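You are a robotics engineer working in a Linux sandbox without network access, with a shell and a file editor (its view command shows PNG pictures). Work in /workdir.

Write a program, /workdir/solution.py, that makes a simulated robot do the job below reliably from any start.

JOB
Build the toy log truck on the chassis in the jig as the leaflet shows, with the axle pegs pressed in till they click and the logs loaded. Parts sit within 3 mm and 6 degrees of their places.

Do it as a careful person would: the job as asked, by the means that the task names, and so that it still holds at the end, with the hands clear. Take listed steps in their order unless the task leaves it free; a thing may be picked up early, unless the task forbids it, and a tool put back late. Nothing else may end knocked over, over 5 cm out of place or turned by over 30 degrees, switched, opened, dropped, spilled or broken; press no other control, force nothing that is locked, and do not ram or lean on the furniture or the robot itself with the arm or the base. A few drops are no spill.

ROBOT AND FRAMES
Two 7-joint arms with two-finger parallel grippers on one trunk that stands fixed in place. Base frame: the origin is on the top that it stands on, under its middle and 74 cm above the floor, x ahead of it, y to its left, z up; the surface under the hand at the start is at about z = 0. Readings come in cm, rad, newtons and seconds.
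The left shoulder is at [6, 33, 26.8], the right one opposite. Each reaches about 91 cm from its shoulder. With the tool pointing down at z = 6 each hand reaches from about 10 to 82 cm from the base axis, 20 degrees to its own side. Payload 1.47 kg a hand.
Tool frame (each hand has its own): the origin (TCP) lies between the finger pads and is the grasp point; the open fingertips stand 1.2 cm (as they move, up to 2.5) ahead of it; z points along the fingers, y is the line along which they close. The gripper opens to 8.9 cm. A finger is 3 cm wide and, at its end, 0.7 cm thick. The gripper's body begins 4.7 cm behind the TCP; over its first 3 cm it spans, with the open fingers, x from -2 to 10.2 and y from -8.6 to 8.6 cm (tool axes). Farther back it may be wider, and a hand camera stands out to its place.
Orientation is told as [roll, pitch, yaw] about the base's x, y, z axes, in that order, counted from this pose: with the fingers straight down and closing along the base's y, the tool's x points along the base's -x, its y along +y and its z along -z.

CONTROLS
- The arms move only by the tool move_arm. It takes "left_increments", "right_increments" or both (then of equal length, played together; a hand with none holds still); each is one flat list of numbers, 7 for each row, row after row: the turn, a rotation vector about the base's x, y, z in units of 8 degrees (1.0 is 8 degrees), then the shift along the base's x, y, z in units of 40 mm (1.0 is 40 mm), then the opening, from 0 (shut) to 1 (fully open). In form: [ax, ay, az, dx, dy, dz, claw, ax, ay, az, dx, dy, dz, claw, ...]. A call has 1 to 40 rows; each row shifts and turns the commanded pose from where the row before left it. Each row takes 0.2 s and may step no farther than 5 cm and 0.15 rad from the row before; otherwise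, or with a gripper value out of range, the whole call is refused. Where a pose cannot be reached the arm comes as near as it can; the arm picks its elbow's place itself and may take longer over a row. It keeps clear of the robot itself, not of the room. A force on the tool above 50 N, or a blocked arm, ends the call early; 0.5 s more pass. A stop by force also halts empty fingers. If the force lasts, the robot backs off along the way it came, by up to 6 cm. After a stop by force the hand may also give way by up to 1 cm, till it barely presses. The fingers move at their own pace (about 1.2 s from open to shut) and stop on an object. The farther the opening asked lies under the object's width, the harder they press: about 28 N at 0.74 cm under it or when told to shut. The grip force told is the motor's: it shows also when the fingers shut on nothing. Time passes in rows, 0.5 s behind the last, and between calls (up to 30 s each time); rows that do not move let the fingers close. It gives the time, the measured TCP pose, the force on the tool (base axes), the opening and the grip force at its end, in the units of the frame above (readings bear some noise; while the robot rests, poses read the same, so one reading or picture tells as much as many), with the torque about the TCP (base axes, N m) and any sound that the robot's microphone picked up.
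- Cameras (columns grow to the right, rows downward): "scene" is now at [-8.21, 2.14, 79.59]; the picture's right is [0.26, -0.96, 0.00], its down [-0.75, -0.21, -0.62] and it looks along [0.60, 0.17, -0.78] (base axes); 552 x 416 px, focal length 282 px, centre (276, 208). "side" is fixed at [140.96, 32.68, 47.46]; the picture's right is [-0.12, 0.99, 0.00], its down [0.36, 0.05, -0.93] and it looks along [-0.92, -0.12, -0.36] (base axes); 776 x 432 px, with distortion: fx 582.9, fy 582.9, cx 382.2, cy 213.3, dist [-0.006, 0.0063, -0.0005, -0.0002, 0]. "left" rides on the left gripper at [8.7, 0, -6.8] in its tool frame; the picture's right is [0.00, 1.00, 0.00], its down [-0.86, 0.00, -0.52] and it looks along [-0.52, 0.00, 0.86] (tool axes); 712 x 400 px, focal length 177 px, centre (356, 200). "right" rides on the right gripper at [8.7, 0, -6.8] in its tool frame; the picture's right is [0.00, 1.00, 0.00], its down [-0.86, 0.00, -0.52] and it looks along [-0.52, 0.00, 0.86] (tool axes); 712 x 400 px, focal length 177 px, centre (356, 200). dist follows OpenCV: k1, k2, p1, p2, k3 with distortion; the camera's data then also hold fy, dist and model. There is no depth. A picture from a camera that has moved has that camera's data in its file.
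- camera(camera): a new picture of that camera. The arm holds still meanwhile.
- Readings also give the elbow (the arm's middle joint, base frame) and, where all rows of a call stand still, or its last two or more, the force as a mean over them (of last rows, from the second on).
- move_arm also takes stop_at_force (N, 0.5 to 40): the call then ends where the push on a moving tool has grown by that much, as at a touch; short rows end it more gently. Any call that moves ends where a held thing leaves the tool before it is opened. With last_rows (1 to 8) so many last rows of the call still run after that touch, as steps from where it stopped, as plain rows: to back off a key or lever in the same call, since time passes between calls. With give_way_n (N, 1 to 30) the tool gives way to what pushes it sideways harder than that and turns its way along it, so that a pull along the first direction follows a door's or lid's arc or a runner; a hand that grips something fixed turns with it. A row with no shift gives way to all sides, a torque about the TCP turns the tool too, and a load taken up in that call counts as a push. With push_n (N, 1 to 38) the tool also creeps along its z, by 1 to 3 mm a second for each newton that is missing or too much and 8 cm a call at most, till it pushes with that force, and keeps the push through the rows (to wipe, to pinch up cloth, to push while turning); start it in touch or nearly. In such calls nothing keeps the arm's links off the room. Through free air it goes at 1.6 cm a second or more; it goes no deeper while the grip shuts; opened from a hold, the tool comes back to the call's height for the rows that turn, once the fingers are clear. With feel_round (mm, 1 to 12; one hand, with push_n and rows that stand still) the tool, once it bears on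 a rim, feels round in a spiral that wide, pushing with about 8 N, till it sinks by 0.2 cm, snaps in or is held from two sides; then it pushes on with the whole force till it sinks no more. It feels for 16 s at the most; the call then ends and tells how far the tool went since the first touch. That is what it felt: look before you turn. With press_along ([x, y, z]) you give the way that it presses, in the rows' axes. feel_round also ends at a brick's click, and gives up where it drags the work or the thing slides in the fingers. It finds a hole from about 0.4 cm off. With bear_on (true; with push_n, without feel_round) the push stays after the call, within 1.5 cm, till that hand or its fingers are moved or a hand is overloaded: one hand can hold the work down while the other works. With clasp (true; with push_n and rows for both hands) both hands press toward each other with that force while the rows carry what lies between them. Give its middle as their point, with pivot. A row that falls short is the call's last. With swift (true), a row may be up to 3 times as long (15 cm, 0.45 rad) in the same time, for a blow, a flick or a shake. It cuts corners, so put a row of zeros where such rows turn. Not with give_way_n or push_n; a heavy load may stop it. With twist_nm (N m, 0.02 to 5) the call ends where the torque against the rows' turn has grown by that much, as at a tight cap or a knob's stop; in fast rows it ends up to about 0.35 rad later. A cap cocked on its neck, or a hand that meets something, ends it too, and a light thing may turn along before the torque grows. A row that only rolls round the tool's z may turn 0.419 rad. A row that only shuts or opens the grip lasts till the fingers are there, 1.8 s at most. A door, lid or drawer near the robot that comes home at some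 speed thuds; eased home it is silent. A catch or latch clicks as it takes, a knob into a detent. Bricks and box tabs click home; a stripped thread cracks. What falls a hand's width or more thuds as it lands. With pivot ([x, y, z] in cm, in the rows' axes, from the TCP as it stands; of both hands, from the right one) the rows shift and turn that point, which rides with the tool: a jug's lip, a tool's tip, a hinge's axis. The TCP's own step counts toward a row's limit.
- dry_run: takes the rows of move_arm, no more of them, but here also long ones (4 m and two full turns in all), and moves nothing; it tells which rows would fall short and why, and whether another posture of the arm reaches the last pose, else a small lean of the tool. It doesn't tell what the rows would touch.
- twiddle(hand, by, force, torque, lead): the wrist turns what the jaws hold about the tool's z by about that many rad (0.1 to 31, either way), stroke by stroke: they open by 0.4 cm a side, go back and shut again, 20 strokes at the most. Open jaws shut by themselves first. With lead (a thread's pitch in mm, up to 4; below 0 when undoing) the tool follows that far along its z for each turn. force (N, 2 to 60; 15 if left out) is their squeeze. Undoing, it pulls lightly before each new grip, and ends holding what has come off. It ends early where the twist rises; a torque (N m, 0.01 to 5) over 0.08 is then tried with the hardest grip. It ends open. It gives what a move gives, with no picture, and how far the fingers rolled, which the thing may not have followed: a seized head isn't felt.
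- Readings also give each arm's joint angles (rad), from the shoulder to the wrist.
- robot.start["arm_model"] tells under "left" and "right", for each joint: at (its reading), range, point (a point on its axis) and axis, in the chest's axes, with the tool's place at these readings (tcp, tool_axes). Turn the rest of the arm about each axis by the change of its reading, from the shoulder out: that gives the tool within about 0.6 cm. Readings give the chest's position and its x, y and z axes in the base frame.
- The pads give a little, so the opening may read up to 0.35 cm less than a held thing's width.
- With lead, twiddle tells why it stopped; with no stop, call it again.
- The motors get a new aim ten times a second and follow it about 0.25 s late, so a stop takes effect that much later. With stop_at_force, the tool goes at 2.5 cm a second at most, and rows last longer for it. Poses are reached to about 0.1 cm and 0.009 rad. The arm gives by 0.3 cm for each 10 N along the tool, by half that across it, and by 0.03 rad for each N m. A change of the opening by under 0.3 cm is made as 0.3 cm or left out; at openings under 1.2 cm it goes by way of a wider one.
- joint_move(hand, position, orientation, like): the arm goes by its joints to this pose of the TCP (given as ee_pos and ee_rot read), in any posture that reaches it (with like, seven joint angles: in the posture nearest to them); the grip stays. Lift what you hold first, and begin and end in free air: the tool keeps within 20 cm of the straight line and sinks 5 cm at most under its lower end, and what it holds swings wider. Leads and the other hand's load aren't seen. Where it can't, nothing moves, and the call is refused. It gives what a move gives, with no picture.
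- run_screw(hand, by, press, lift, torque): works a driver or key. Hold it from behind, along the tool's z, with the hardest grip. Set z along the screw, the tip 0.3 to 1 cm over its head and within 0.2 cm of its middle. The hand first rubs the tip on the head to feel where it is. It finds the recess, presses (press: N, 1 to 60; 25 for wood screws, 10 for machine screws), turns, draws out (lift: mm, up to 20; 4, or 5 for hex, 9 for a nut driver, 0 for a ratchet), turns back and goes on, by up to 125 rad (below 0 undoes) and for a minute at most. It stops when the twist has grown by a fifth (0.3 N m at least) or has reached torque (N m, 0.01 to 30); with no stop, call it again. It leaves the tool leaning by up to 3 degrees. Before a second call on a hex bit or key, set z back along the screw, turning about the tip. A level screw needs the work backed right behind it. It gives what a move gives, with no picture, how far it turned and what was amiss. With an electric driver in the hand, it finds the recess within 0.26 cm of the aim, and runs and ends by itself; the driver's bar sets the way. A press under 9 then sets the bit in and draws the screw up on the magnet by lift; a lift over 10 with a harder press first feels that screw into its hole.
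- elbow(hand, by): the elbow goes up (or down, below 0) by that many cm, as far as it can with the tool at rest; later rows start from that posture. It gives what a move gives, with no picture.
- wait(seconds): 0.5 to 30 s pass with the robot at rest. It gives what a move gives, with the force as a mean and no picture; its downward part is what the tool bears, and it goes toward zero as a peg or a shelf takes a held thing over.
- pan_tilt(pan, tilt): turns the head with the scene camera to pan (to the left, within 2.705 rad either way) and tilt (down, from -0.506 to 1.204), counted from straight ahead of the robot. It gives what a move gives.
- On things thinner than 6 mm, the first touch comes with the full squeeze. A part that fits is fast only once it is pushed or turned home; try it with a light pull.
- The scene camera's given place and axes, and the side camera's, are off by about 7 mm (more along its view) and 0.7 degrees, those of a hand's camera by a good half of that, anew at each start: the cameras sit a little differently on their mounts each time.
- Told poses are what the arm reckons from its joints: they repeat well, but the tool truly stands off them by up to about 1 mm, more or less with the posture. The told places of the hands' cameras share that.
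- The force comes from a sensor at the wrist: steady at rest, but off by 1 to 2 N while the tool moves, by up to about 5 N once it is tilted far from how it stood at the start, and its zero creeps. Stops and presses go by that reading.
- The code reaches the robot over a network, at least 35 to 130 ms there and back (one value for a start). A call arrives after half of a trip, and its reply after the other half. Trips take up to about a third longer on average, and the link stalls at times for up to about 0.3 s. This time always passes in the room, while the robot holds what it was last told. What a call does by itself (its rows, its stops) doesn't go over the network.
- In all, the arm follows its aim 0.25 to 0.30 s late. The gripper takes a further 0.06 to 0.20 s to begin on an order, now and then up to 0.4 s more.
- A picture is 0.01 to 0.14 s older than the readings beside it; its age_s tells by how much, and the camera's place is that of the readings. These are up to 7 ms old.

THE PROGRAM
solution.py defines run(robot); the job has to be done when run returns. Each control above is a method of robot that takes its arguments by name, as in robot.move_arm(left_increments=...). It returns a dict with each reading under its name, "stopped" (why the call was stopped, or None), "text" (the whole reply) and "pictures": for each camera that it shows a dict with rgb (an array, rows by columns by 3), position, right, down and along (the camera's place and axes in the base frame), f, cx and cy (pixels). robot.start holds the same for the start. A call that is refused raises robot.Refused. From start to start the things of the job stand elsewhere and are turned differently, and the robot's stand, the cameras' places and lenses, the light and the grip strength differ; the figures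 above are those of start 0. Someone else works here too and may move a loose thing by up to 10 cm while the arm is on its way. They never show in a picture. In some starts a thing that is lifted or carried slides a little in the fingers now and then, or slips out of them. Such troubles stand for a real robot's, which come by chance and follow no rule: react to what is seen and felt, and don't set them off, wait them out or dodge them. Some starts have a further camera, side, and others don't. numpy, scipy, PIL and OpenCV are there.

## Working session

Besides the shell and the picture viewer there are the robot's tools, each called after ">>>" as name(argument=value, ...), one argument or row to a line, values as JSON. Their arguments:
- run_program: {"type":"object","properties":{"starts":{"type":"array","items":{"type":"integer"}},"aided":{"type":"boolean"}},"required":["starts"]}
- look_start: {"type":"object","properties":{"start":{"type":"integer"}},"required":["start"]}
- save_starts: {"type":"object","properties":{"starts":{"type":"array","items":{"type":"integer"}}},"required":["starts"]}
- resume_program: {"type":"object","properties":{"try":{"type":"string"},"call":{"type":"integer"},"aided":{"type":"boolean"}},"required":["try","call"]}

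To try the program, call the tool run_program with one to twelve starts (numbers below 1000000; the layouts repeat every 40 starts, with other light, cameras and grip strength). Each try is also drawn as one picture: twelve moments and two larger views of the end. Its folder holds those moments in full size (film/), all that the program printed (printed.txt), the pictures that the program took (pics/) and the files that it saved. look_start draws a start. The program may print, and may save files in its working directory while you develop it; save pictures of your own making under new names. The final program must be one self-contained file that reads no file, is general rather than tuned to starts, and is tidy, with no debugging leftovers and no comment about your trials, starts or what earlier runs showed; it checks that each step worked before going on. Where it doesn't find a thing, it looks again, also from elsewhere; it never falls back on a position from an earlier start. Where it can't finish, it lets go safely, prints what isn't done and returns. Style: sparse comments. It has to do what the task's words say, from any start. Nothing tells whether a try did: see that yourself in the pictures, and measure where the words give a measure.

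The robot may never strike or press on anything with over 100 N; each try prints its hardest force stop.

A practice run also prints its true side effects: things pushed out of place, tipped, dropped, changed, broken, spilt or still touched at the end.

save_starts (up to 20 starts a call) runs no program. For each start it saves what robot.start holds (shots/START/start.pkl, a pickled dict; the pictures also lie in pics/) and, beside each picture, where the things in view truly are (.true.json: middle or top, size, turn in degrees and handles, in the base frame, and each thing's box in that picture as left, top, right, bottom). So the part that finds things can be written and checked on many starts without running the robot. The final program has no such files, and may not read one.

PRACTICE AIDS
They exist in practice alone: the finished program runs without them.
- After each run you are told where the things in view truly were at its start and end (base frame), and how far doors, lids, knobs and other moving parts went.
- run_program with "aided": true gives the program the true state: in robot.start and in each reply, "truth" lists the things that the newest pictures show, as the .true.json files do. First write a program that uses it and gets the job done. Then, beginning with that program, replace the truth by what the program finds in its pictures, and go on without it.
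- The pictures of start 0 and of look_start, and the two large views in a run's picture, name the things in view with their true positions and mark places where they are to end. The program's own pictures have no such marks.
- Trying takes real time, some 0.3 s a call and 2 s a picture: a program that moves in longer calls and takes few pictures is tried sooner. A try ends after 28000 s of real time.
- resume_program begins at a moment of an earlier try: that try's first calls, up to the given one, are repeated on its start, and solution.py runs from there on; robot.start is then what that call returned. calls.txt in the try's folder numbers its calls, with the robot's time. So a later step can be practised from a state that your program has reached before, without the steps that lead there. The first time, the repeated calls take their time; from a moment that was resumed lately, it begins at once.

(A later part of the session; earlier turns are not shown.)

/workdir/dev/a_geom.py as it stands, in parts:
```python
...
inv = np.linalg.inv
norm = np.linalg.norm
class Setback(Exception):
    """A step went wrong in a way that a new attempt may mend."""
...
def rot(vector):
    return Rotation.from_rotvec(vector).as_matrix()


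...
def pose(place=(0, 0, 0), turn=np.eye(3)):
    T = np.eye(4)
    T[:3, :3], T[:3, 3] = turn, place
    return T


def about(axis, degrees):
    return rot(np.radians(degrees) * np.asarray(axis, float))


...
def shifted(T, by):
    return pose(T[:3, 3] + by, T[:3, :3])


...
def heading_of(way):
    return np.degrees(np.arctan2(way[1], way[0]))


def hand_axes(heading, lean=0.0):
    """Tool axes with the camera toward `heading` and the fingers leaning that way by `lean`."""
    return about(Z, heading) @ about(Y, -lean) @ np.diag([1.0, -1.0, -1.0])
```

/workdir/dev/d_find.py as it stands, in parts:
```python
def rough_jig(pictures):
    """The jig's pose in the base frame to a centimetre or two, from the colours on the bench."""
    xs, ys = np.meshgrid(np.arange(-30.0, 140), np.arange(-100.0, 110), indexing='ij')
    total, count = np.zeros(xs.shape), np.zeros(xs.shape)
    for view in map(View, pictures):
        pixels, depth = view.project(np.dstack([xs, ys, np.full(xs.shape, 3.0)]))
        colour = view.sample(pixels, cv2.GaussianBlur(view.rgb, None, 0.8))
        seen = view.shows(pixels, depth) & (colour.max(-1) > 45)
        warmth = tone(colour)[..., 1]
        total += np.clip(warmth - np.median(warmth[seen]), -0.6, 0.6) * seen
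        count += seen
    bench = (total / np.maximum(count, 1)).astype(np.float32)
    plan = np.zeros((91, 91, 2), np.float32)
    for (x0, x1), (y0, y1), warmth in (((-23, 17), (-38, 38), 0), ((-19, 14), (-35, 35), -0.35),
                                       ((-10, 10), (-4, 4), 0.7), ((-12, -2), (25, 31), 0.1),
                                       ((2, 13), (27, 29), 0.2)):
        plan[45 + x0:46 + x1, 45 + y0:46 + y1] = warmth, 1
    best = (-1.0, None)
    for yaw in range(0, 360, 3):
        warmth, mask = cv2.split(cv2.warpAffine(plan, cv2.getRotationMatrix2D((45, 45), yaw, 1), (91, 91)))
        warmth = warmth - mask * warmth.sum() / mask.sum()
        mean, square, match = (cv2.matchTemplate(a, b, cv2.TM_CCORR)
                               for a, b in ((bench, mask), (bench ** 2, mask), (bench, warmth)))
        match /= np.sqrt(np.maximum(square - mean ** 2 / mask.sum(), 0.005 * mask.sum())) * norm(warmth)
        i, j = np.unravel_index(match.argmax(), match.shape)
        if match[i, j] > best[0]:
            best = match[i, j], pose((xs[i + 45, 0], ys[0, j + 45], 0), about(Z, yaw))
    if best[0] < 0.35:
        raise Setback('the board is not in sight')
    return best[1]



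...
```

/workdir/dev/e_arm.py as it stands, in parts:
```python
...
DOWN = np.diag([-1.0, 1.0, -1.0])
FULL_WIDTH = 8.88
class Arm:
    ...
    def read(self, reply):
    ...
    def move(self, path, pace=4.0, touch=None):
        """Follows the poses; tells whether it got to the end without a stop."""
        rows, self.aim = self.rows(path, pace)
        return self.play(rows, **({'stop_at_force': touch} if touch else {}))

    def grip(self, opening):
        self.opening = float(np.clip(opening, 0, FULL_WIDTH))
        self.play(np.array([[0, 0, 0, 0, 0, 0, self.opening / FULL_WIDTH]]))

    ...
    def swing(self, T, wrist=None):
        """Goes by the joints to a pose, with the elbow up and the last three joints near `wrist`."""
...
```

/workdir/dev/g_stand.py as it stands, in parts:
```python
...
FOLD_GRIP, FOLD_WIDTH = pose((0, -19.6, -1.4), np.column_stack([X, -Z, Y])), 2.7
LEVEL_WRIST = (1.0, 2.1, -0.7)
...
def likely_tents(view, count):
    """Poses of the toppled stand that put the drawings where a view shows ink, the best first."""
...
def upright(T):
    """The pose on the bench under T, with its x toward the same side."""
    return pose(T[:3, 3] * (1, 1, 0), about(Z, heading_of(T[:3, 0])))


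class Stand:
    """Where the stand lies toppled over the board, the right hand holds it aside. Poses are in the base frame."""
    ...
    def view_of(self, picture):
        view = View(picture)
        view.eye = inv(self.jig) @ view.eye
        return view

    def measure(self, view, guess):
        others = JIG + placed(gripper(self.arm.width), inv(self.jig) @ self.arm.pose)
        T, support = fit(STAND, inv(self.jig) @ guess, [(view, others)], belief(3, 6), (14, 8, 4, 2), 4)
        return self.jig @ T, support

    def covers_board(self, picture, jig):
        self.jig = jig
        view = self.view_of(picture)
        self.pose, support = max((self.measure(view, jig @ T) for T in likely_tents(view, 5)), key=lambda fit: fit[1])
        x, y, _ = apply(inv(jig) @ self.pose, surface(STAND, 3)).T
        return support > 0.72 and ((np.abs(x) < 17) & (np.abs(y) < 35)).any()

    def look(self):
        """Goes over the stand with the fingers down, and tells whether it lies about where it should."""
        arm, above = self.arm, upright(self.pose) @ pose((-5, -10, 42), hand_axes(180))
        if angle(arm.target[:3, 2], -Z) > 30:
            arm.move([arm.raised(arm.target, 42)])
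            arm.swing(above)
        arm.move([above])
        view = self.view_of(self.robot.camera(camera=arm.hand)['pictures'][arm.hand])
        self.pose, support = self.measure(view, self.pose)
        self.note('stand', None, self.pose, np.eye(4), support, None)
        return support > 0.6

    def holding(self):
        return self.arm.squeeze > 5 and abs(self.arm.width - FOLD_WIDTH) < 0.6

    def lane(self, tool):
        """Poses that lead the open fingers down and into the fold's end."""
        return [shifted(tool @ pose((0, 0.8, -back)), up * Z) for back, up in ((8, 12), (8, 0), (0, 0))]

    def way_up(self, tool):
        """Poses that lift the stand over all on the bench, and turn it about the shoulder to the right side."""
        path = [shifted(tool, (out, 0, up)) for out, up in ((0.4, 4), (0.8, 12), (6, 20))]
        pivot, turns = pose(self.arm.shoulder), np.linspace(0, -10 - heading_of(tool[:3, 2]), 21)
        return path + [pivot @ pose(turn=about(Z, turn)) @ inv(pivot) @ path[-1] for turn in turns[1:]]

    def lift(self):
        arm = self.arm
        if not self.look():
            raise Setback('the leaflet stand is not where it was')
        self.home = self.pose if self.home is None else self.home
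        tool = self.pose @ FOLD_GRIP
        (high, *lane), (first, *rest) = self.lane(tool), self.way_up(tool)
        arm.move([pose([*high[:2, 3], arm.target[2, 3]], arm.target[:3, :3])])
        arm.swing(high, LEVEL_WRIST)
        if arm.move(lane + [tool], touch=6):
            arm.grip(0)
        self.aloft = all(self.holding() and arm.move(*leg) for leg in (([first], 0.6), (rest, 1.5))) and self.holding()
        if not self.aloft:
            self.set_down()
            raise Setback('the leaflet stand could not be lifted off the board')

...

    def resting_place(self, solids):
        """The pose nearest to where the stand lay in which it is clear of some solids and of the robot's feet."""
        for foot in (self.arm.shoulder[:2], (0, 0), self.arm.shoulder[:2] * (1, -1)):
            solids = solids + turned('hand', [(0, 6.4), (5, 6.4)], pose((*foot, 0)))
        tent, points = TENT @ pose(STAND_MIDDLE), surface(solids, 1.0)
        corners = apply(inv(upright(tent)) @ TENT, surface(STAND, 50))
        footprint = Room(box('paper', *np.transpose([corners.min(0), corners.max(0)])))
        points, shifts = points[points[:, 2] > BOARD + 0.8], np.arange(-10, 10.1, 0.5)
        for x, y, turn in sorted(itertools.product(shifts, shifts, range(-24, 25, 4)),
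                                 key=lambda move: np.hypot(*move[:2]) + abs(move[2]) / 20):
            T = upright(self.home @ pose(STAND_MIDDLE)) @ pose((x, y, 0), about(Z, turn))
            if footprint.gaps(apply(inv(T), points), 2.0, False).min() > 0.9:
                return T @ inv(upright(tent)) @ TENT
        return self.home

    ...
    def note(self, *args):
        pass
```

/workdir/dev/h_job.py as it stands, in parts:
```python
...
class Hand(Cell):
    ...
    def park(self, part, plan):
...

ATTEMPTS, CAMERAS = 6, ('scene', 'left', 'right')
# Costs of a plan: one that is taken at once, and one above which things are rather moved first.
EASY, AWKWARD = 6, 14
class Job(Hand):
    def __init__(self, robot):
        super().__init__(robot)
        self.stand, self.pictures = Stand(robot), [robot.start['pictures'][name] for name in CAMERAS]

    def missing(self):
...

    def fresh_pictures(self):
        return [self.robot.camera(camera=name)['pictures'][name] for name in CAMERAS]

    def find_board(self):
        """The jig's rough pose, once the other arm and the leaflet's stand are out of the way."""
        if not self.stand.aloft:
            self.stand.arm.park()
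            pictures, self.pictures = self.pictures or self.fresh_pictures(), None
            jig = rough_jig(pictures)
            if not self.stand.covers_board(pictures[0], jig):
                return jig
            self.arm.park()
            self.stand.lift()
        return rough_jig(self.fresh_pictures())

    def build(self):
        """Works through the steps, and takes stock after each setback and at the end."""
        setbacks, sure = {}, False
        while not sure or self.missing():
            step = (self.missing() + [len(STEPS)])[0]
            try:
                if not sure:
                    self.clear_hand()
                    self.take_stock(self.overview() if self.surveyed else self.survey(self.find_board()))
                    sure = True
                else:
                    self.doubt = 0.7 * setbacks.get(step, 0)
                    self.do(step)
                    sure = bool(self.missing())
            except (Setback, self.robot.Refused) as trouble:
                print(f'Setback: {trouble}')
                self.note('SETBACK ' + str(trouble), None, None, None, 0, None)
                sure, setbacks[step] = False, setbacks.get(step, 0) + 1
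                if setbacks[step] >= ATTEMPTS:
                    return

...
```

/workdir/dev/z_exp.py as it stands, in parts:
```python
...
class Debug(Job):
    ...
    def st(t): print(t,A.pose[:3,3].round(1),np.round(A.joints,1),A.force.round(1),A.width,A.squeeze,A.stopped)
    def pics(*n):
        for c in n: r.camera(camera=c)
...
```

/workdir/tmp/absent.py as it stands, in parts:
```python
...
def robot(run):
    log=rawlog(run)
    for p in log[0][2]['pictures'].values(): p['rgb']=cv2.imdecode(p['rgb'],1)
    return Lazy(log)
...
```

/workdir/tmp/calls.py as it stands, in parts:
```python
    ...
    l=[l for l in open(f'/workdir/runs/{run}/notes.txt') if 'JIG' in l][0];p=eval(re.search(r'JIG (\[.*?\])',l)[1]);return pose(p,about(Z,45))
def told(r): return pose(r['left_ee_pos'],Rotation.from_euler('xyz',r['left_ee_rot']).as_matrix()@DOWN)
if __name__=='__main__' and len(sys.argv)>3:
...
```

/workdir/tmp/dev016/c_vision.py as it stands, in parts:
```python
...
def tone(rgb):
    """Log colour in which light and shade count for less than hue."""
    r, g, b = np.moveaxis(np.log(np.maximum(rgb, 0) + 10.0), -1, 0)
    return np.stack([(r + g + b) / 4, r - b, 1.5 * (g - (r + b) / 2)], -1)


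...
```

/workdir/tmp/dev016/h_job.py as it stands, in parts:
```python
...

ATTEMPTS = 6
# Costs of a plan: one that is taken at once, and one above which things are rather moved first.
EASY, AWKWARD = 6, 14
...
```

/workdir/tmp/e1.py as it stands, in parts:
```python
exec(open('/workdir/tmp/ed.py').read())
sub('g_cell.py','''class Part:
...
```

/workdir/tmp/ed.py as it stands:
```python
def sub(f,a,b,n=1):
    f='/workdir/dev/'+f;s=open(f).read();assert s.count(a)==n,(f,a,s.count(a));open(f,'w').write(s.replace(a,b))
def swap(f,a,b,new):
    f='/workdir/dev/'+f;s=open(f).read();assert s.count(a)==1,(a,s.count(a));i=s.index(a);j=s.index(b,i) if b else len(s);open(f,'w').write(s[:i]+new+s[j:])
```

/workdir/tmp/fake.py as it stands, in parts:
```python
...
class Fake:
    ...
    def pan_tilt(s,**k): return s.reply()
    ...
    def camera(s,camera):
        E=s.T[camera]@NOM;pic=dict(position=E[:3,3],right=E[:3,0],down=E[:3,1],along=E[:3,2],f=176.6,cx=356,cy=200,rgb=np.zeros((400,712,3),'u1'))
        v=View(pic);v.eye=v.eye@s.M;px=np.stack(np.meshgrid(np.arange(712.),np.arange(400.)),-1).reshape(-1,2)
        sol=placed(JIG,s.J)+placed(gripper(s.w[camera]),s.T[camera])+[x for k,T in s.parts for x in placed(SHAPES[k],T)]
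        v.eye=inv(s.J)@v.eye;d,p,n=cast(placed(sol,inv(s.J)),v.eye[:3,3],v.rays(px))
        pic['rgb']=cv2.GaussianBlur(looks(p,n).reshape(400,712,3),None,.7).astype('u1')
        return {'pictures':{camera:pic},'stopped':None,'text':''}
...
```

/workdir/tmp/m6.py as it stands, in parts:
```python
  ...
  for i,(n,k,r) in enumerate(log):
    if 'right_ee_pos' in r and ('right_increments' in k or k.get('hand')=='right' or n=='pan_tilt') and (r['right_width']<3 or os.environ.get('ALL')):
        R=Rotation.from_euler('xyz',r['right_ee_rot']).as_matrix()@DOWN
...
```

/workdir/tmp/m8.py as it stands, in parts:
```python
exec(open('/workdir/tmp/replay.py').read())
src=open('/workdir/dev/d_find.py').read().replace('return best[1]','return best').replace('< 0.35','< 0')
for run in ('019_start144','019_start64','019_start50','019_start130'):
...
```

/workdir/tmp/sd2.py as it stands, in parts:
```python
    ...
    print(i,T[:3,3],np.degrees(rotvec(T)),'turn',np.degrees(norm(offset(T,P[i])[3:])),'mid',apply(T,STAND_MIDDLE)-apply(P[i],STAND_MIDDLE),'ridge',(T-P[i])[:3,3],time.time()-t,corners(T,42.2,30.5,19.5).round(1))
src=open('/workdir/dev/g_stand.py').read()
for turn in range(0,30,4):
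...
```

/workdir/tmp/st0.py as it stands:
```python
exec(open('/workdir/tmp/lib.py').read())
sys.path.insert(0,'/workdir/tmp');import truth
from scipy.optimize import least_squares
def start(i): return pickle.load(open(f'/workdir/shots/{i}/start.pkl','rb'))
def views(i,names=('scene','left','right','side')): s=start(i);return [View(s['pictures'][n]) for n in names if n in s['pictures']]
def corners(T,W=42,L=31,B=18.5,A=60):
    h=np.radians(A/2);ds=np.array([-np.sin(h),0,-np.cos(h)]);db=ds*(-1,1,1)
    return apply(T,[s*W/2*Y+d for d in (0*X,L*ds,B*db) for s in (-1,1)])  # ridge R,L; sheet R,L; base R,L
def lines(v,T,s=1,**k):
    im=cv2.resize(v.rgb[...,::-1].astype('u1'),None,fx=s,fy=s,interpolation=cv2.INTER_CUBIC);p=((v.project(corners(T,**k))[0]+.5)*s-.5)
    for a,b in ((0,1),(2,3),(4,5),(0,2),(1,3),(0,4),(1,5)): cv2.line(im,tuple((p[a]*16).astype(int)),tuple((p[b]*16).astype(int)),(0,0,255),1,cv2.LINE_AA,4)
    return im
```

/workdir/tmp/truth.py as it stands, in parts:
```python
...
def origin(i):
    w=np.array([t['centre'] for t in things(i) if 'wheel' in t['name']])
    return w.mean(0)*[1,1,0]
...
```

```bash
cd /workdir; python3 - <<'E'
exec(open('/workdir/tmp/ed.py').read())
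swap('g_stand.py',"    def look(self):","    def resting_place(",'''    def look(self):
        """Goes over the stand and tells whether it lies about where it should."""
        arm = self.arm
        arm.move([upright(self.pose) @ pose((-5, -10, 42), hand_axes(180))])
        view = self.view_of(self.robot.camera(camera=arm.hand)['pictures'][arm.hand])
        self.pose, support = self.measure(view, self.pose)
        self.note('stand', None, self.pose, np.eye(4), support, None)
        return support > 0.6

    def holding(self):
        return self.arm.squeeze > 5 and abs(self.arm.width - FOLD_WIDTH) < 0.6

    def lane(self, tool):
        """The way into the fold's end: a pose with the fingers still down, one with them level, and the rest."""
        high, *rest = (shifted(tool @ pose((0, 0.8, -back)), up * Z) for back, up in ((8, 12), (8, 0), (0, 0)))
        return pose([*high[:2, 3], 42], DOWN), high, rest

    def way_up(self):
        """Poses that tip the stand about the sheet's edge, since it would sag in the fingers otherwise,
        and poses that then lift it and turn it about the shoulder to the right side."""
        edge, tilt = self.pose @ pose(about(Y, 30) @ Z * -30.5), np.degrees(np.arcsin(-self.pose[2, 0]))
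        tipping = [edge @ pose(turn=about(Y, turn)) @ inv(edge) @ self.pose @ FOLD_GRIP
                   for turn in np.linspace(0, 5 - tilt, 4)]
        tipping.append(shifted(tipping[-1], (0.4, 0, 3)))
        path = [shifted(tipping[-1], (out, 0, up)) for out, up in ((0, 0), (0.6, 7), (9, 13))]
        pivot, turns = pose(self.arm.shoulder), np.linspace(0, -10 - heading_of(path[0][:3, 2]), 21)
        return tipping, path + [pivot @ pose(turn=about(Z, turn)) @ inv(pivot) @ path[-1] for turn in turns[1:]]

    def lift(self):
        arm = self.arm
        if not self.look():
            raise Setback('the leaflet stand is not where it was')
        self.home = self.pose if self.home is None else self.home
        tipping, path = self.way_up()
        above, high, lane = self.lane(tipping[0])
        arm.move([above])
        arm.swing(high, LEVEL_WRIST)
        if arm.move(lane + tipping[:1], touch=6):
            arm.grip(0)
        self.aloft = all(self.holding() and arm.move(*leg) for leg in ((tipping, 0.6), (path, 1.5))) and self.holding()
        if not self.aloft:
            self.set_down()
            raise Setback('the leaflet stand could not be lifted off the board')

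    def set_down(self):
        """Brings the stand back along its way up, lets go, and tells whether it lies where it should."""
        arm, (tipping, path) = self.arm, self.way_up()
        nearest = np.argmin([norm((T - arm.pose)[:3, 3]) for T in path])
        if self.holding() and arm.move(path[nearest::-1], 1.5):
            arm.move(tipping[::-1] + [shifted(tipping[0], -0.3 * Z)], 0.5, touch=5)
        arm.grip(FULL_WIDTH)
        self.aloft = False
        above, high, lane = self.lane(arm.target)
        arm.move(lane[::-1] + [high], 2.0)
        arm.swing(above)
        return self.look()

''')
swap('h_job.py',"    def fresh_pictures(self):","    def build(self):",'''    def fresh_pictures(self):
        """Pictures of the bench with the arm out of the way, and the head turned elsewhere each time."""
        self.arm.park()
        self.robot.pan_tilt(pan=next(self.pans), tilt=0.9)
        return [self.robot.camera(camera=name)['pictures'][name] for name in ('scene', 'left')]

    def find_board(self):
        """The jig's rough pose, once the other arm and the leaflet's stand are out of the way."""
        if not self.stand.aloft:
            self.stand.arm.park()
            pictures, self.pictures = self.pictures or self.fresh_pictures(), None
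            jig = rough_jig(pictures)
            if not self.stand.covers_board(pictures[0], jig):
                return jig
            self.arm.park()
            self.stand.lift()
        return rough_jig(self.fresh_pictures())

''')
sub('h_job.py','''ATTEMPTS, CAMERAS = 6, ('scene', 'left', 'right')
''','''ATTEMPTS = 6
''')
sub('h_job.py','''        self.stand, self.pictures = Stand(robot), [robot.start['pictures'][name] for name in CAMERAS]
''','''        self.stand, self.pans = Stand(robot), itertools.cycle((0.2, 0.6, -0.2))
        self.pictures = [robot.start['pictures'][name] for name in ('scene', 'left', 'right')]
''')
E
./mk.sh; cat > tmp/sd3.py <<'E'
exec(open('/workdir/tmp/st0.py').read())
P={10:pose((35.8,-17.9,20.3),rot(np.radians((-.3,19.1,2.3)))),24:pose((36.8,3.9,24),rot(np.radians((3.5,11.5,-4.5))))}
class R: pass
for i in (10,):
    r=R();r.start=start(i);st=Stand(r);st.pose=P[i];a,b=st.way_up()
    for T in a+b[:4]+b[-1:]: print(T[:3,3].round(1),corners(T@inv(FOLD_GRIP),42.2,30.5,19.5)[[2,5]].round(1).tolist())
E
OMP_NUM_THREADS=1 python3 tmp/sd3.py
```

```text
[ 36.1 -37.5  18.9] [[13.6, -39.9, 0.3], [38.6, 3.4, 1.2]]
[ 34.5 -37.6  20.7] [[13.6, -39.9, 0.3], [38.5, 3.4, 3.4]]
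[ 32.8 -37.6  22.4] [[13.6, -39.9, 0.3], [38.1, 3.3, 5.5]]
[ 30.9 -37.7  23.9] [[13.6, -39.9, 0.3], [37.6, 3.3, 7.7]]
[ 31.3 -37.7  26.9] [[14.0, -39.9, 3.3], [38.0, 3.3, 10.7]]
[ 31.3 -37.7  26.9] [[14.0, -39.9, 3.3], [38.0, 3.3, 10.7]]
[ 31.9 -37.7  33.9] [[14.6, -39.9, 10.3], [38.6, 3.3, 17.7]]
[ 40.3 -37.7  39.9] [[23.0, -39.9, 16.3], [47.0, 3.3, 23.7]]
[ 39.8 -40.8  39.9] [[22.3, -41.4, 16.3], [50.1, -0.5, 23.7]]
[ -5.9 -65.5  39.9] [[-4.4, -48.2, 16.3], [32.7, -80.8, 23.7]]
```

>>> save_starts(
  starts=[90024,90064,90104,90144,90184,90224,90264,90304,90344,90384,90424,90464,90010,90050,90090,90130,90170,90210,90250,90290],
)

```text
shots/90024: start.pkl, pics/000_scene.true.json, pics/000_right.true.json, pics/000_left.true.json, pics/000_side.true.json
shots/90064: start.pkl, pics/000_scene.true.json, pics/000_right.true.json, pics/000_left.true.json, pics/000_side.true.json
shots/90104: start.pkl, pics/000_scene.true.json, pics/000_right.true.json, pics/000_left.true.json, pics/000_side.true.json
shots/90144: start.pkl, pics/000_scene.true.json, pics/000_right.true.json, pics/000_left.true.json, pics/000_side.true.json
shots/90184: start.pkl, pics/000_scene.true.json, pics/000_right.true.json, pics/000_left.true.json, pics/000_side.true.json
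shots/90224: start.pkl, pics/000_scene.true.json, pics/000_right.true.json, pics/000_left.true.json, pics/000_side.true.json
shots/90264: start.pkl, pics/000_scene.true.json, pics/000_right.true.json, pics/000_left.true.json, pics/000_side.true.json
shots/90304: start.pkl, pics/000_scene.true.json, pics/000_right.true.json, pics/000_left.true.json, pics/000_side.true.json
shots/90344: start.pkl, pics/000_scene.true.json, pics/000_right.true.json, pics/000_left.true.json, pics/000_side.true.json
shots/90384: start.pkl, pics/000_scene.true.json, pics/000_right.true.json, pics/000_left.true.json, pics/000_side.true.json
shots/90424: start.pkl, pics/000_scene.true.json, pics/000_right.true.json, pics/000_left.true.json, pics/000_side.true.json
shots/90464: start.pkl, pics/000_scene.true.json, pics/000_right.true.json, pics/000_left.true.json, pics/000_side.true.json
shots/90010: start.pkl, pics/000_scene.true.json, pics/000_right.true.json, pics/000_left.true.json, pics/000_side.true.json
shots/90050: start.pkl, pics/000_scene.true.json, pics/000_right.true.json, pics/000_left.true.json, pics/000_side.true.json
shots/90090: start.pkl, pics/000_scene.true.json, pics/000_right.true.json, pics/000_left.true.json, pics/000_side.true.json
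shots/90130: start.pkl, pics/000_scene.true.json, pics/000_right.true.json, pics/000_left.true.json, pics/000_side.true.json
shots/90170: start.pkl, pics/000_scene.true.json, pics/000_right.true.json, pics/000_left.true.json, pics/000_side.true.json
shots/90210: start.pkl, pics/000_scene.true.json, pics/000_right.true.json, pics/000_left.true.json, pics/000_side.true.json
shots/90250: start.pkl, pics/000_scene.true.json, pics/000_right.true.json, pics/000_left.true.json, pics/000_side.true.json
shots/90290: start.pkl, pics/000_scene.true.json, pics/000_right.true.json, pics/000_left.true.json, pics/000_side.true.json
```

```bash
cd /workdir; cat > tmp/sd1.py <<'E'
exec(open('/workdir/tmp/st0.py').read())
exec(open('/workdir/dev/d_find.py').read().replace('return best[1]','return best').replace('< 0.35','< 0'))
P={10:pose((35.8,-17.9,20.3),rot(np.radians((-.3,19.1,2.3)))),24:pose((36.8,3.9,24),rot(np.radians((3.5,11.5,-4.5))))}
class R: pass
for i in map(int,sys.argv[1:]):
    r=R();r.start=s=start(i);pics=[s['pictures'][n] for n in ('scene','left','right')];mj,J=rough_jig(pics)
    st=Stand(r);c=st.covers_board(pics[0],J);v=st.view_of(pics[0]);sup=np.round([st.measure(v,J@T)[1] for T in likely_tents(v,5)],2);T=st.pose
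    Q=P[i%40];g=pose((0,-19.6,-1.6));print(i,c,sup.max(),(sup>.8).sum(),'err',(inv(Q@g)@T@g)[:3,3].round(1),'jig',round(mj,2),J[:2,3],round(heading_of(J[:3,0])),'sat',[round(float((p['rgb'].min(-1)>250).mean()),2) for p in pics],'z',s['left_ee_pos'][2],s['right_ee_pos'][2],flush=True)
E
export OMP_NUM_THREADS=1 OPENBLAS_NUM_THREADS=1; (timeout 550 python3 tmp/sd1.py $(seq 90010 40 90290) > tmp/o1 2>&1 &); timeout 550 python3 tmp/sd1.py $(seq 90024 40 90464); cat tmp/o1
```

```text
90024 True 0.97 3 err [ 0.2 -0.3 -0.1] jig 0.51 [47. 15.] 45 sat [0.0, 0.0, 0.0] z 33.22 37.41
90064 True 0.96 3 err [0.5 0.3 0.7] jig 0.47 [47. 15.] 45 sat [0.01, 0.0, 0.01] z 36.02 27.88
90104 True 0.97 3 err [ 0.6  1.4 -0.6] jig 0.46 [48. 16.] 45 sat [0.0, 0.0, 0.02] z 27.29 30.7
90144 True 0.95 3 err [-0.3  0.4 -0.1] jig 0.49 [47. 15.] 45 sat [0.0, 0.0, 0.0] z 30.81 32.55
90184 True 0.92 3 err [-0.7 -0.8 -0.8] jig 0.45 [46. 14.] 45 sat [0.0, 0.0, 0.0] z 29.57 37.54
90224 False 0.88 2 err [-0.3 -0.6 -0.2] jig 0.46 [ 41. -55.] -42 sat [0.04, 0.0, 0.0] z 28.25 28.22
90264 True 0.98 3 err [-1.1  1.   0.3] jig 0.5 [47. 15.] 45 sat [0.0, 0.0, 0.0] z 31.13 27.87
90304 True 0.94 2 err [-2.2  0.5 -0.2] jig 0.45 [47. 15.] 45 sat [0.0, 0.0, 0.0] z 30.18 36.44
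90344 True 0.96 3 err [-0.7 -0.5 -0.3] jig 0.49 [47. 15.] 45 sat [0.0, 0.0, 0.0] z 35.98 34.35
90384 True 0.95 3 err [-0.6  0.2 -0.6] jig 0.47 [47. 15.] 45 sat [0.0, 0.0, 0.0] z 31.51 36.44
90424 True 0.97 2 err [-0.6 -0.4  0.5] jig 0.47 [47. 15.] 45 sat [0.0, 0.0, 0.0] z 33.08 29.41
90464 False 0.3 0 err [  1.9 -12.4  -3.1] jig 0.47 [ 40. -54.] 150 sat [0.03, 0.0, 0.0] z 27.45 27.97
90010 True 0.98 3 err [0.9 0.8 1.2] jig 0.67 [51.  5.] 45 sat [0.03, 0.0, 0.0] z 34.14 35.3
90050 True 0.98 3 err [ 0.6 -0.1  0.6] jig 0.69 [51.  3.] 45 sat [0.0, 0.04, 0.0] z 29.54 37.09
90090 True 0.98 3 err [ 0.7  0.4 -0.1] jig 0.67 [51.  4.] 45 sat [0.01, 0.0, 0.0] z 36.11 34.46
90130 True 0.97 3 err [0.3 0.6 0.8] jig 0.69 [51.  4.] 45 sat [0.03, 0.0, 0.06] z 29.15 37.61
90170 True 0.88 3 err [0.8 0.2 0.9] jig 0.68 [51.  4.] 45 sat [0.0, 0.0, 0.0] z 36.63 34.49
90210 True 0.97 3 err [0.6 1.  0. ] jig 0.69 [51.  4.] 45 sat [0.05, 0.0, 0.0] z 29.14 29.75
90250 True 0.97 3 err [-0.4  0.4  0.7] jig 0.67 [51.  4.] 45 sat [0.01, 0.0, 0.0] z 37.41 29.7
90290 True 0.86 2 err [ 1.5 -0.3 -0. ] jig 0.7 [51.  4.] 45 sat [0.09, 0.0, 0.0] z 35.96 30.77
```

```bash
cd /workdir; python3 - <<'E'
exec(open('/workdir/tmp/ed.py').read())
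sub('d_find.py','''        warmth = tone(colour)[..., 1]
        total += np.clip(warmth - np.median(warmth[seen]), -0.6, 0.6) * seen
''','''        light, warmth, _ = np.moveaxis(tone(colour), -1, 0)
        grey = np.median(warmth[seen & (light >= np.percentile(light[seen], 75))])
        total += np.clip(warmth - grey, -0.6, 0.6) * seen
''')
sub('d_find.py','''        warmth = warmth - mask * warmth.sum() / mask.sum()
        mean, square, match = (cv2.matchTemplate(a, b, cv2.TM_CCORR)
                               for a, b in ((bench, mask), (bench ** 2, mask), (bench, warmth)))
        match /= np.sqrt(np.maximum(square - mean ** 2 / mask.sum(), 0.005 * mask.sum())) * norm(warmth)
''','''        board, warmth = np.minimum(warmth, 0), warmth - mask * warmth.sum() / mask.sum()
        mean, square, match, blue = (cv2.matchTemplate(a, b, cv2.TM_CCORR) for a, b in (
            (bench, mask), (bench ** 2, mask), (bench, warmth), (np.clip(bench / -0.25, 0, 1), board / board.sum())))
        match *= blue / np.sqrt(np.maximum(square - mean ** 2 / mask.sum(), 0.005 * mask.sum())) / norm(warmth)
''')
E
cat > tmp/sd4.py <<'E'
exec(open('/workdir/tmp/st0.py').read())
exec(open('/workdir/dev/d_find.py').read().replace('return best[1]','return best,ALL').replace('< 0.35','< 0').replace("    best = (-1.0, None)","    best = (-1.0, None);ALL=[]").replace("        i, j = np.unravel_index(match.argmax(), match.shape)\n","        i, j = np.unravel_index(match.argmax(), match.shape);ALL.append((yaw,match))\n"))
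for i in map(int,sys.argv[1:]):
    s=start(i);pics=[s['pictures'][n] for n in ('scene','left','right')];(mj,J),A=rough_jig(pics);o=truth.origin(i%40)+4*truth.U
    x,y=np.meshgrid(np.arange(A[0][1].shape[0])+15,np.arange(A[0][1].shape[1])-55,indexing='ij');far=np.hypot(x-o[0],y-o[1])>15
    print(f'{i}: {mj:.2f} far {max(m[far].max() for _,m in A):.2f} flip {max(m.max() for a,m in A if abs(a-45)>30):.2f} e {norm((J[:3,3]-o)[:2]):.1f} {heading_of(J[:3,0])-45:.0f}',end=' | ',flush=True)
E
export OMP_NUM_THREADS=1 OPENBLAS_NUM_THREADS=1; (timeout 550 python3 tmp/sd4.py $(seq 0 39) > tmp/o1 2>&1 &); timeout 550 python3 tmp/sd4.py $(seq 90024 40 90464) 64 104 144 184 $(seq 90010 40 90290); sleep 8; echo; cat tmp/o1
```

```text
90024: 0.20 far 0.09 flip 0.14 e 0.5 0 | 90064: 0.18 far 0.08 flip 0.13 e 0.5 0 | 90104: 0.16 far 0.07 flip 0.12 e 1.8 0 | 90144: 0.17 far 0.07 flip 0.12 e 0.5 0 | 90184: 0.19 far 0.12 flip 0.13 e 1.1 0 | 90224: 0.17 far 0.08 flip 0.13 e 0.5 0 | 90264: 0.23 far 0.10 flip 0.17 e 0.5 0 | 90304: 0.16 far 0.09 flip 0.12 e 0.5 0 | 90344: 0.20 far 0.13 flip 0.14 e 0.5 0 | 90384: 0.17 far 0.07 flip 0.12 e 0.5 0 | 90424: 0.17 far 0.07 flip 0.11 e 0.5 0 | 90464: 0.13 far 0.05 flip 0.10 e 1.2 0 | 64: 0.22 far 0.12 flip 0.16 e 0.5 0 | 104: 0.21 far 0.10 flip 0.15 e 0.5 0 | 144: 0.15 far 0.09 flip 0.12 e 0.5 0 | 184: 0.18 far 0.11 flip 0.13 e 1.5 0 | 90010: 0.38 far 0.11 flip 0.30 e 1.1 0 | 90050: 0.35 far 0.10 flip 0.27 e 1.0 0 | 90090: 0.38 far 0.11 flip 0.30 e 0.4 0 | 90130: 0.41 far 0.12 flip 0.33 e 0.4 0 | 90170: 0.44 far 0.13 flip 0.35 e 0.4 0 | 90210: 0.41 far 0.11 flip 0.31 e 0.4 0 | 90250: 0.33 far 0.09 flip 0.25 e 1.0 0 | 90290: 0.44 far 0.16 flip 0.34 e 0.4 0 | 
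0: 0.58 far 0.10 flip 0.37 e 1.1 0 | 1: 0.57 far 0.09 flip 0.36 e 0.5 0 | 2: 0.56 far 0.10 flip 0.36 e 0.5 0 | 3: 0.58 far 0.11 flip 0.39 e 1.1 0 | 4: 0.37 far 0.08 flip 0.26 e 0.5 0 | 5: 0.52 far 0.11 flip 0.35 e 0.6 -3 | 6: 0.47 far 0.10 flip 0.34 e 0.5 0 | 7: 0.58 far 0.13 flip 0.38 e 0.4 0 | 8: 0.55 far 0.10 flip 0.38 e 0.5 0 | 9: 0.58 far 0.11 flip 0.38 e 0.5 0 | 10: 0.36 far 0.10 flip 0.28 e 0.4 0 | 11: 0.45 far 0.09 flip 0.29 e 0.5 0 | 12: 0.54 far 0.10 flip 0.37 e 1.1 0 | 13: 0.50 far 0.09 flip 0.31 e 0.4 0 | 14: 0.54 far 0.09 flip 0.35 e 0.4 0 | 15: 0.51 far 0.11 flip 0.36 e 0.5 0 | 16: 0.48 far 0.12 flip 0.34 e 1.1 0 | 17: 0.54 far 0.14 flip 0.38 e 0.5 0 | 18: 0.54 far 0.11 flip 0.34 e 0.5 0 | 19: 0.48 far 0.13 flip 0.36 e 1.8 0 | 20: 0.47 far 0.08 flip 0.32 e 0.4 0 | 21: 0.49 far 0.09 flip 0.32 e 1.1 0 | 22: 0.49 far 0.08 flip 0.33 e 0.5 0 | 23: 0.58 far 0.10 flip 0.37 e 0.6 0 | 24: 0.20 far 0.10 flip 0.14 e 1.8 0 | 25: 0.58 far 0.12 flip 0.42 e 0.4 0 | 26: 0.47 far 0.07 flip 0.30 e 0.5 0 | 27: 0.61 far 0.12 flip 0.39 e 0.4 0 | 28: 0.52 far 0.10 flip 0.34 e 0.5 0 | 29: 0.54 far 0.10 flip 0.38 e 1.1 0 | 30: 0.50 far 0.08 flip 0.32 e 0.6 0 | 31: 0.53 far 0.09 flip 0.34 e 0.5 0 | 32: 0.50 far 0.08 flip 0.31 e 0.5 0 | 33: 0.46 far 0.08 flip 0.32 e 1.1 0 | 34: 0.59 far 0.12 flip 0.39 e 0.6 0 | 35: 0.50 far 0.09 flip 0.35 e 1.0 0 | 36: 0.64 far 0.13 flip 0.42 e 0.3 0 | 37: 0.59 far 0.13 flip 0.37 e 1.1 0 | 38: 0.40 far 0.07 flip 0.25 e 0.5 0 | 39: 0.49 far 0.09 flip 0.31 e 0.6 0 | 
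```

```bash
cd /workdir; python3 - <<'E'
exec(open('/workdir/tmp/ed.py').read())
sub('d_find.py','best[0] < 0.35','best[0] < 0.08')
sub('g_stand.py','support > 0.72','support > 0.66')
E
./mk.sh
```

```text
(no output)
```

>>> run_program(
  starts=[144,90464,90290],
  aided=true,
)

```text
start 144: the program ran to its end; ended at 1287 s after 736 calls; force stops 0; side effects: none; picture: runs/021_start144/film.png
truly, at the start (base frame, cm): log truck cab middle [78.5, -1.8, 4.3], turned -10.0 degrees; walnut truck wheel middle [59.7, 1.7, 3.9], turned 45.0 degrees; walnut truck wheel middle [34.4, 27.3, 3.9], turned -135.0 degrees; walnut truck wheel middle [54.1, -3.9, 3.9], turned 45.0 degrees; walnut truck wheel middle [28.6, 21.5, 3.9], turned 45.0 degrees; red stake middle [65.1, -3.5, 4.3], turned 135.0 degrees; red stake middle [61.2, -7.4, 4.3], turned 135.0 degrees; red stake middle [69.0, -7.4, 4.3], turned 135.0 degrees; red stake middle [65.1, -11.3, 4.3], turned 135.0 degrees; oak toy log middle [24.1, 27.5, 2.5], turned 135.0 degrees; oak toy log middle [20.2, 31.4, 2.5], turned 135.0 degrees; oak toy log middle [32.2, 39.9, 2.5], turned 135.0 degrees; headed axle peg middle [67.8, 10.0, 3.2], turned -135.0 degrees; headed axle peg middle [42.5, 35.3, 3.2], turned -138.0 degrees; headed axle peg middle [64.3, 6.4, 3.2], turned -135.0 degrees; headed axle peg middle [39.0, 31.7, 3.2], turned 47.0 degrees
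truly, at the end (base frame, cm): log truck cab middle [78.5, -1.8, 4.3], turned -10.0 degrees; walnut truck wheel middle [59.7, 1.7, 3.9], turned 45.0 degrees; walnut truck wheel middle [34.4, 27.3, 3.9], turned -135.0 degrees; walnut truck wheel middle [54.1, -3.9, 3.9], turned 45.0 degrees; walnut truck wheel middle [28.6, 21.5, 3.9], turned 45.0 degrees; red stake middle [65.1, -3.5, 4.3], turned 135.0 degrees; red stake middle [61.2, -7.4, 4.3], turned 135.0 degrees; red stake middle [69.0, -7.4, 4.3], turned 135.0 degrees; red stake middle [65.1, -11.3, 4.3], turned 135.0 degrees; oak toy log middle [24.1, 27.5, 2.5], turned 135.0 degrees; oak toy log middle [20.2, 31.4, 2.5], turned 135.0 degrees; oak toy log middle [32.2, 39.9, 2.5], turned 135.0 degrees; headed axle peg middle [67.8, 10.0, 3.2], turned -135.0 degrees; headed axle peg middle [42.5, 35.3, 3.2], turned -136.0 degrees; headed axle peg middle [64.3, 6.4, 3.2], turned -135.0 degrees; headed axle peg middle [39.0, 31.7, 3.2], turned 45.0 degrees
Setback: the hand was stopped on its way
Setback: the hand was stopped on its way
Setback: the hand was stopped on its way
Setback: the hand was stopped on its way
Setback: the hand was stopped on its way
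Setback: the hand was stopped on its way
The leaflet stand lies 9.3 cm from its place.
Not in place: 4 x wheel, 4 x peg, 4 x stake, 3 x log, 1 x cab

start 90464: the program ran to its end; ended at 665 s after 452 calls; force stops 0; side effects: none; picture: runs/021_start90464/film.png
truly, at the start (base frame, cm): log truck cab middle [78.5, -1.8, 4.3], turned -10.0 degrees; walnut truck wheel middle [59.7, 1.7, 3.9], turned 45.0 degrees; walnut truck wheel middle [34.4, 27.3, 3.9], turned -135.0 degrees; walnut truck wheel middle [54.1, -3.9, 3.9], turned 45.0 degrees; walnut truck wheel middle [28.6, 21.5, 3.9], turned 45.0 degrees; red stake middle [65.1, -3.5, 4.3], turned 135.0 degrees; red stake middle [61.2, -7.4, 4.3], turned 135.0 degrees; red stake middle [69.0, -7.4, 4.3], turned 135.0 degrees; red stake middle [65.1, -11.3, 4.3], turned 135.0 degrees; oak toy log middle [24.1, 27.5, 2.5], turned 135.0 degrees; oak toy log middle [20.2, 31.4, 2.5], turned 135.0 degrees; oak toy log middle [32.2, 39.9, 2.5], turned 135.0 degrees; headed axle peg middle [67.8, 10.0, 3.2], turned -135.0 degrees; headed axle peg middle [42.5, 35.3, 3.2], turned -138.0 degrees; headed axle peg middle [64.3, 6.4, 3.2], turned -135.0 degrees; headed axle peg middle [39.0, 31.7, 3.2], turned 47.0 degrees
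truly, at the end (base frame, cm): log truck cab middle [51.3, 18.8, 8.1], turned 135.0 degrees; walnut truck wheel middle [54.9, 16.0, 3.9], turned -135.0 degrees; walnut truck wheel middle [48.5, 22.4, 3.9], turned -135.0 degrees; walnut truck wheel middle [45.9, 6.9, 3.9], turned 45.0 degrees; walnut truck wheel middle [39.4, 13.3, 3.9], turned 45.0 degrees; red stake middle [44.1, 16.0, 6.8], turned 165.0 degrees; red stake middle [38.4, 10.3, 6.8], turned 105.0 degrees; red stake middle [48.5, 11.6, 6.8], turned 165.0 degrees; red stake middle [42.8, 5.9, 6.8], turned 150.0 degrees; oak toy log middle [42.6, 12.1, 6.3], turned -45.0 degrees; oak toy log middle [43.5, 10.9, 8.0], turned -45.0 degrees; oak toy log middle [44.6, 10.0, 6.3], turned 135.0 degrees; headed axle peg middle [54.6, 16.3, 3.9], turned -135.0 degrees; headed axle peg middle [48.8, 22.1, 3.9], turned -134.0 degrees; headed axle peg middle [45.6, 7.1, 3.9], turned -135.0 degrees; headed axle peg middle [39.7, 13.0, 3.9], turned 45.0 degrees
The leaflet stand is not back.
The truck is built.

start 90290: the program ran to its end; ended at 976 s after 620 calls; force stops 0; side effects: none; picture: runs/021_start90290/film.png
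truly, at the start (base frame, cm): log truck cab middle [76.2, -7.1, 4.3], turned -156.0 degrees; walnut truck wheel middle [63.4, -8.8, 3.9], turned -135.0 degrees; walnut truck wheel middle [37.9, 16.7, 3.9], turned -135.0 degrees; walnut truck wheel middle [57.7, -14.4, 3.9], turned -135.0 degrees; walnut truck wheel middle [32.2, 11.0, 3.9], turned -135.0 degrees; red stake middle [68.6, -14.1, 4.3], turned 135.0 degrees; red stake middle [64.7, -18.0, 4.3], turned 135.0 degrees; red stake middle [72.5, -18.0, 4.3], turned 135.0 degrees; red stake middle [68.6, -21.9, 4.3], turned 135.0 degrees; oak toy log middle [27.6, 16.9, 2.5], turned 135.0 degrees; oak toy log middle [23.8, 20.8, 2.5], turned 135.0 degrees; oak toy log middle [35.8, 29.3, 2.5], turned 135.0 degrees; headed axle peg middle [71.3, -0.6, 3.2], turned -135.0 degrees; headed axle peg middle [46.1, 24.6, 3.2], turned 45.0 degrees; headed axle peg middle [67.8, -4.2, 3.2], turned -135.0 degrees; headed axle peg middle [42.5, 21.1, 3.2], turned 45.0 degrees
truly, at the end (base frame, cm): log truck cab middle [54.9, 8.2, 8.1], turned 135.0 degrees; walnut truck wheel middle [58.5, 5.3, 3.9], turned -135.0 degrees; walnut truck wheel middle [52.1, 11.8, 3.9], turned -135.0 degrees; walnut truck wheel middle [49.4, -3.7, 3.9], turned 45.0 degrees; walnut truck wheel middle [42.9, 2.8, 3.9], turned 45.0 degrees; red stake middle [47.7, 5.4, 6.8], turned 157.0 degrees; red stake middle [42.1, -0.3, 6.8], turned 90.0 degrees; red stake middle [52.0, 1.0, 6.8], turned 159.0 degrees; red stake middle [46.4, -4.7, 6.8], turned 90.0 degrees; oak toy log middle [48.1, -0.4, 6.3], turned 135.0 degrees; oak toy log middle [46.1, 1.3, 6.3], turned 135.0 degrees; oak toy log middle [47.0, 0.4, 8.1], turned 135.0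 degrees; headed axle peg middle [49.1, -3.4, 3.9], turned 45.0 degrees; headed axle peg middle [43.2, 2.5, 3.9], turned 45.0 degrees; headed axle peg middle [52.3, 11.5, 3.9], turned 45.0 degrees; headed axle peg middle [58.2, 5.6, 3.9], turned -135.0 degrees
Setback: the wheel sits badly in the fingers
Setback: the cab slipped out of the fingers
The truck is built.
```

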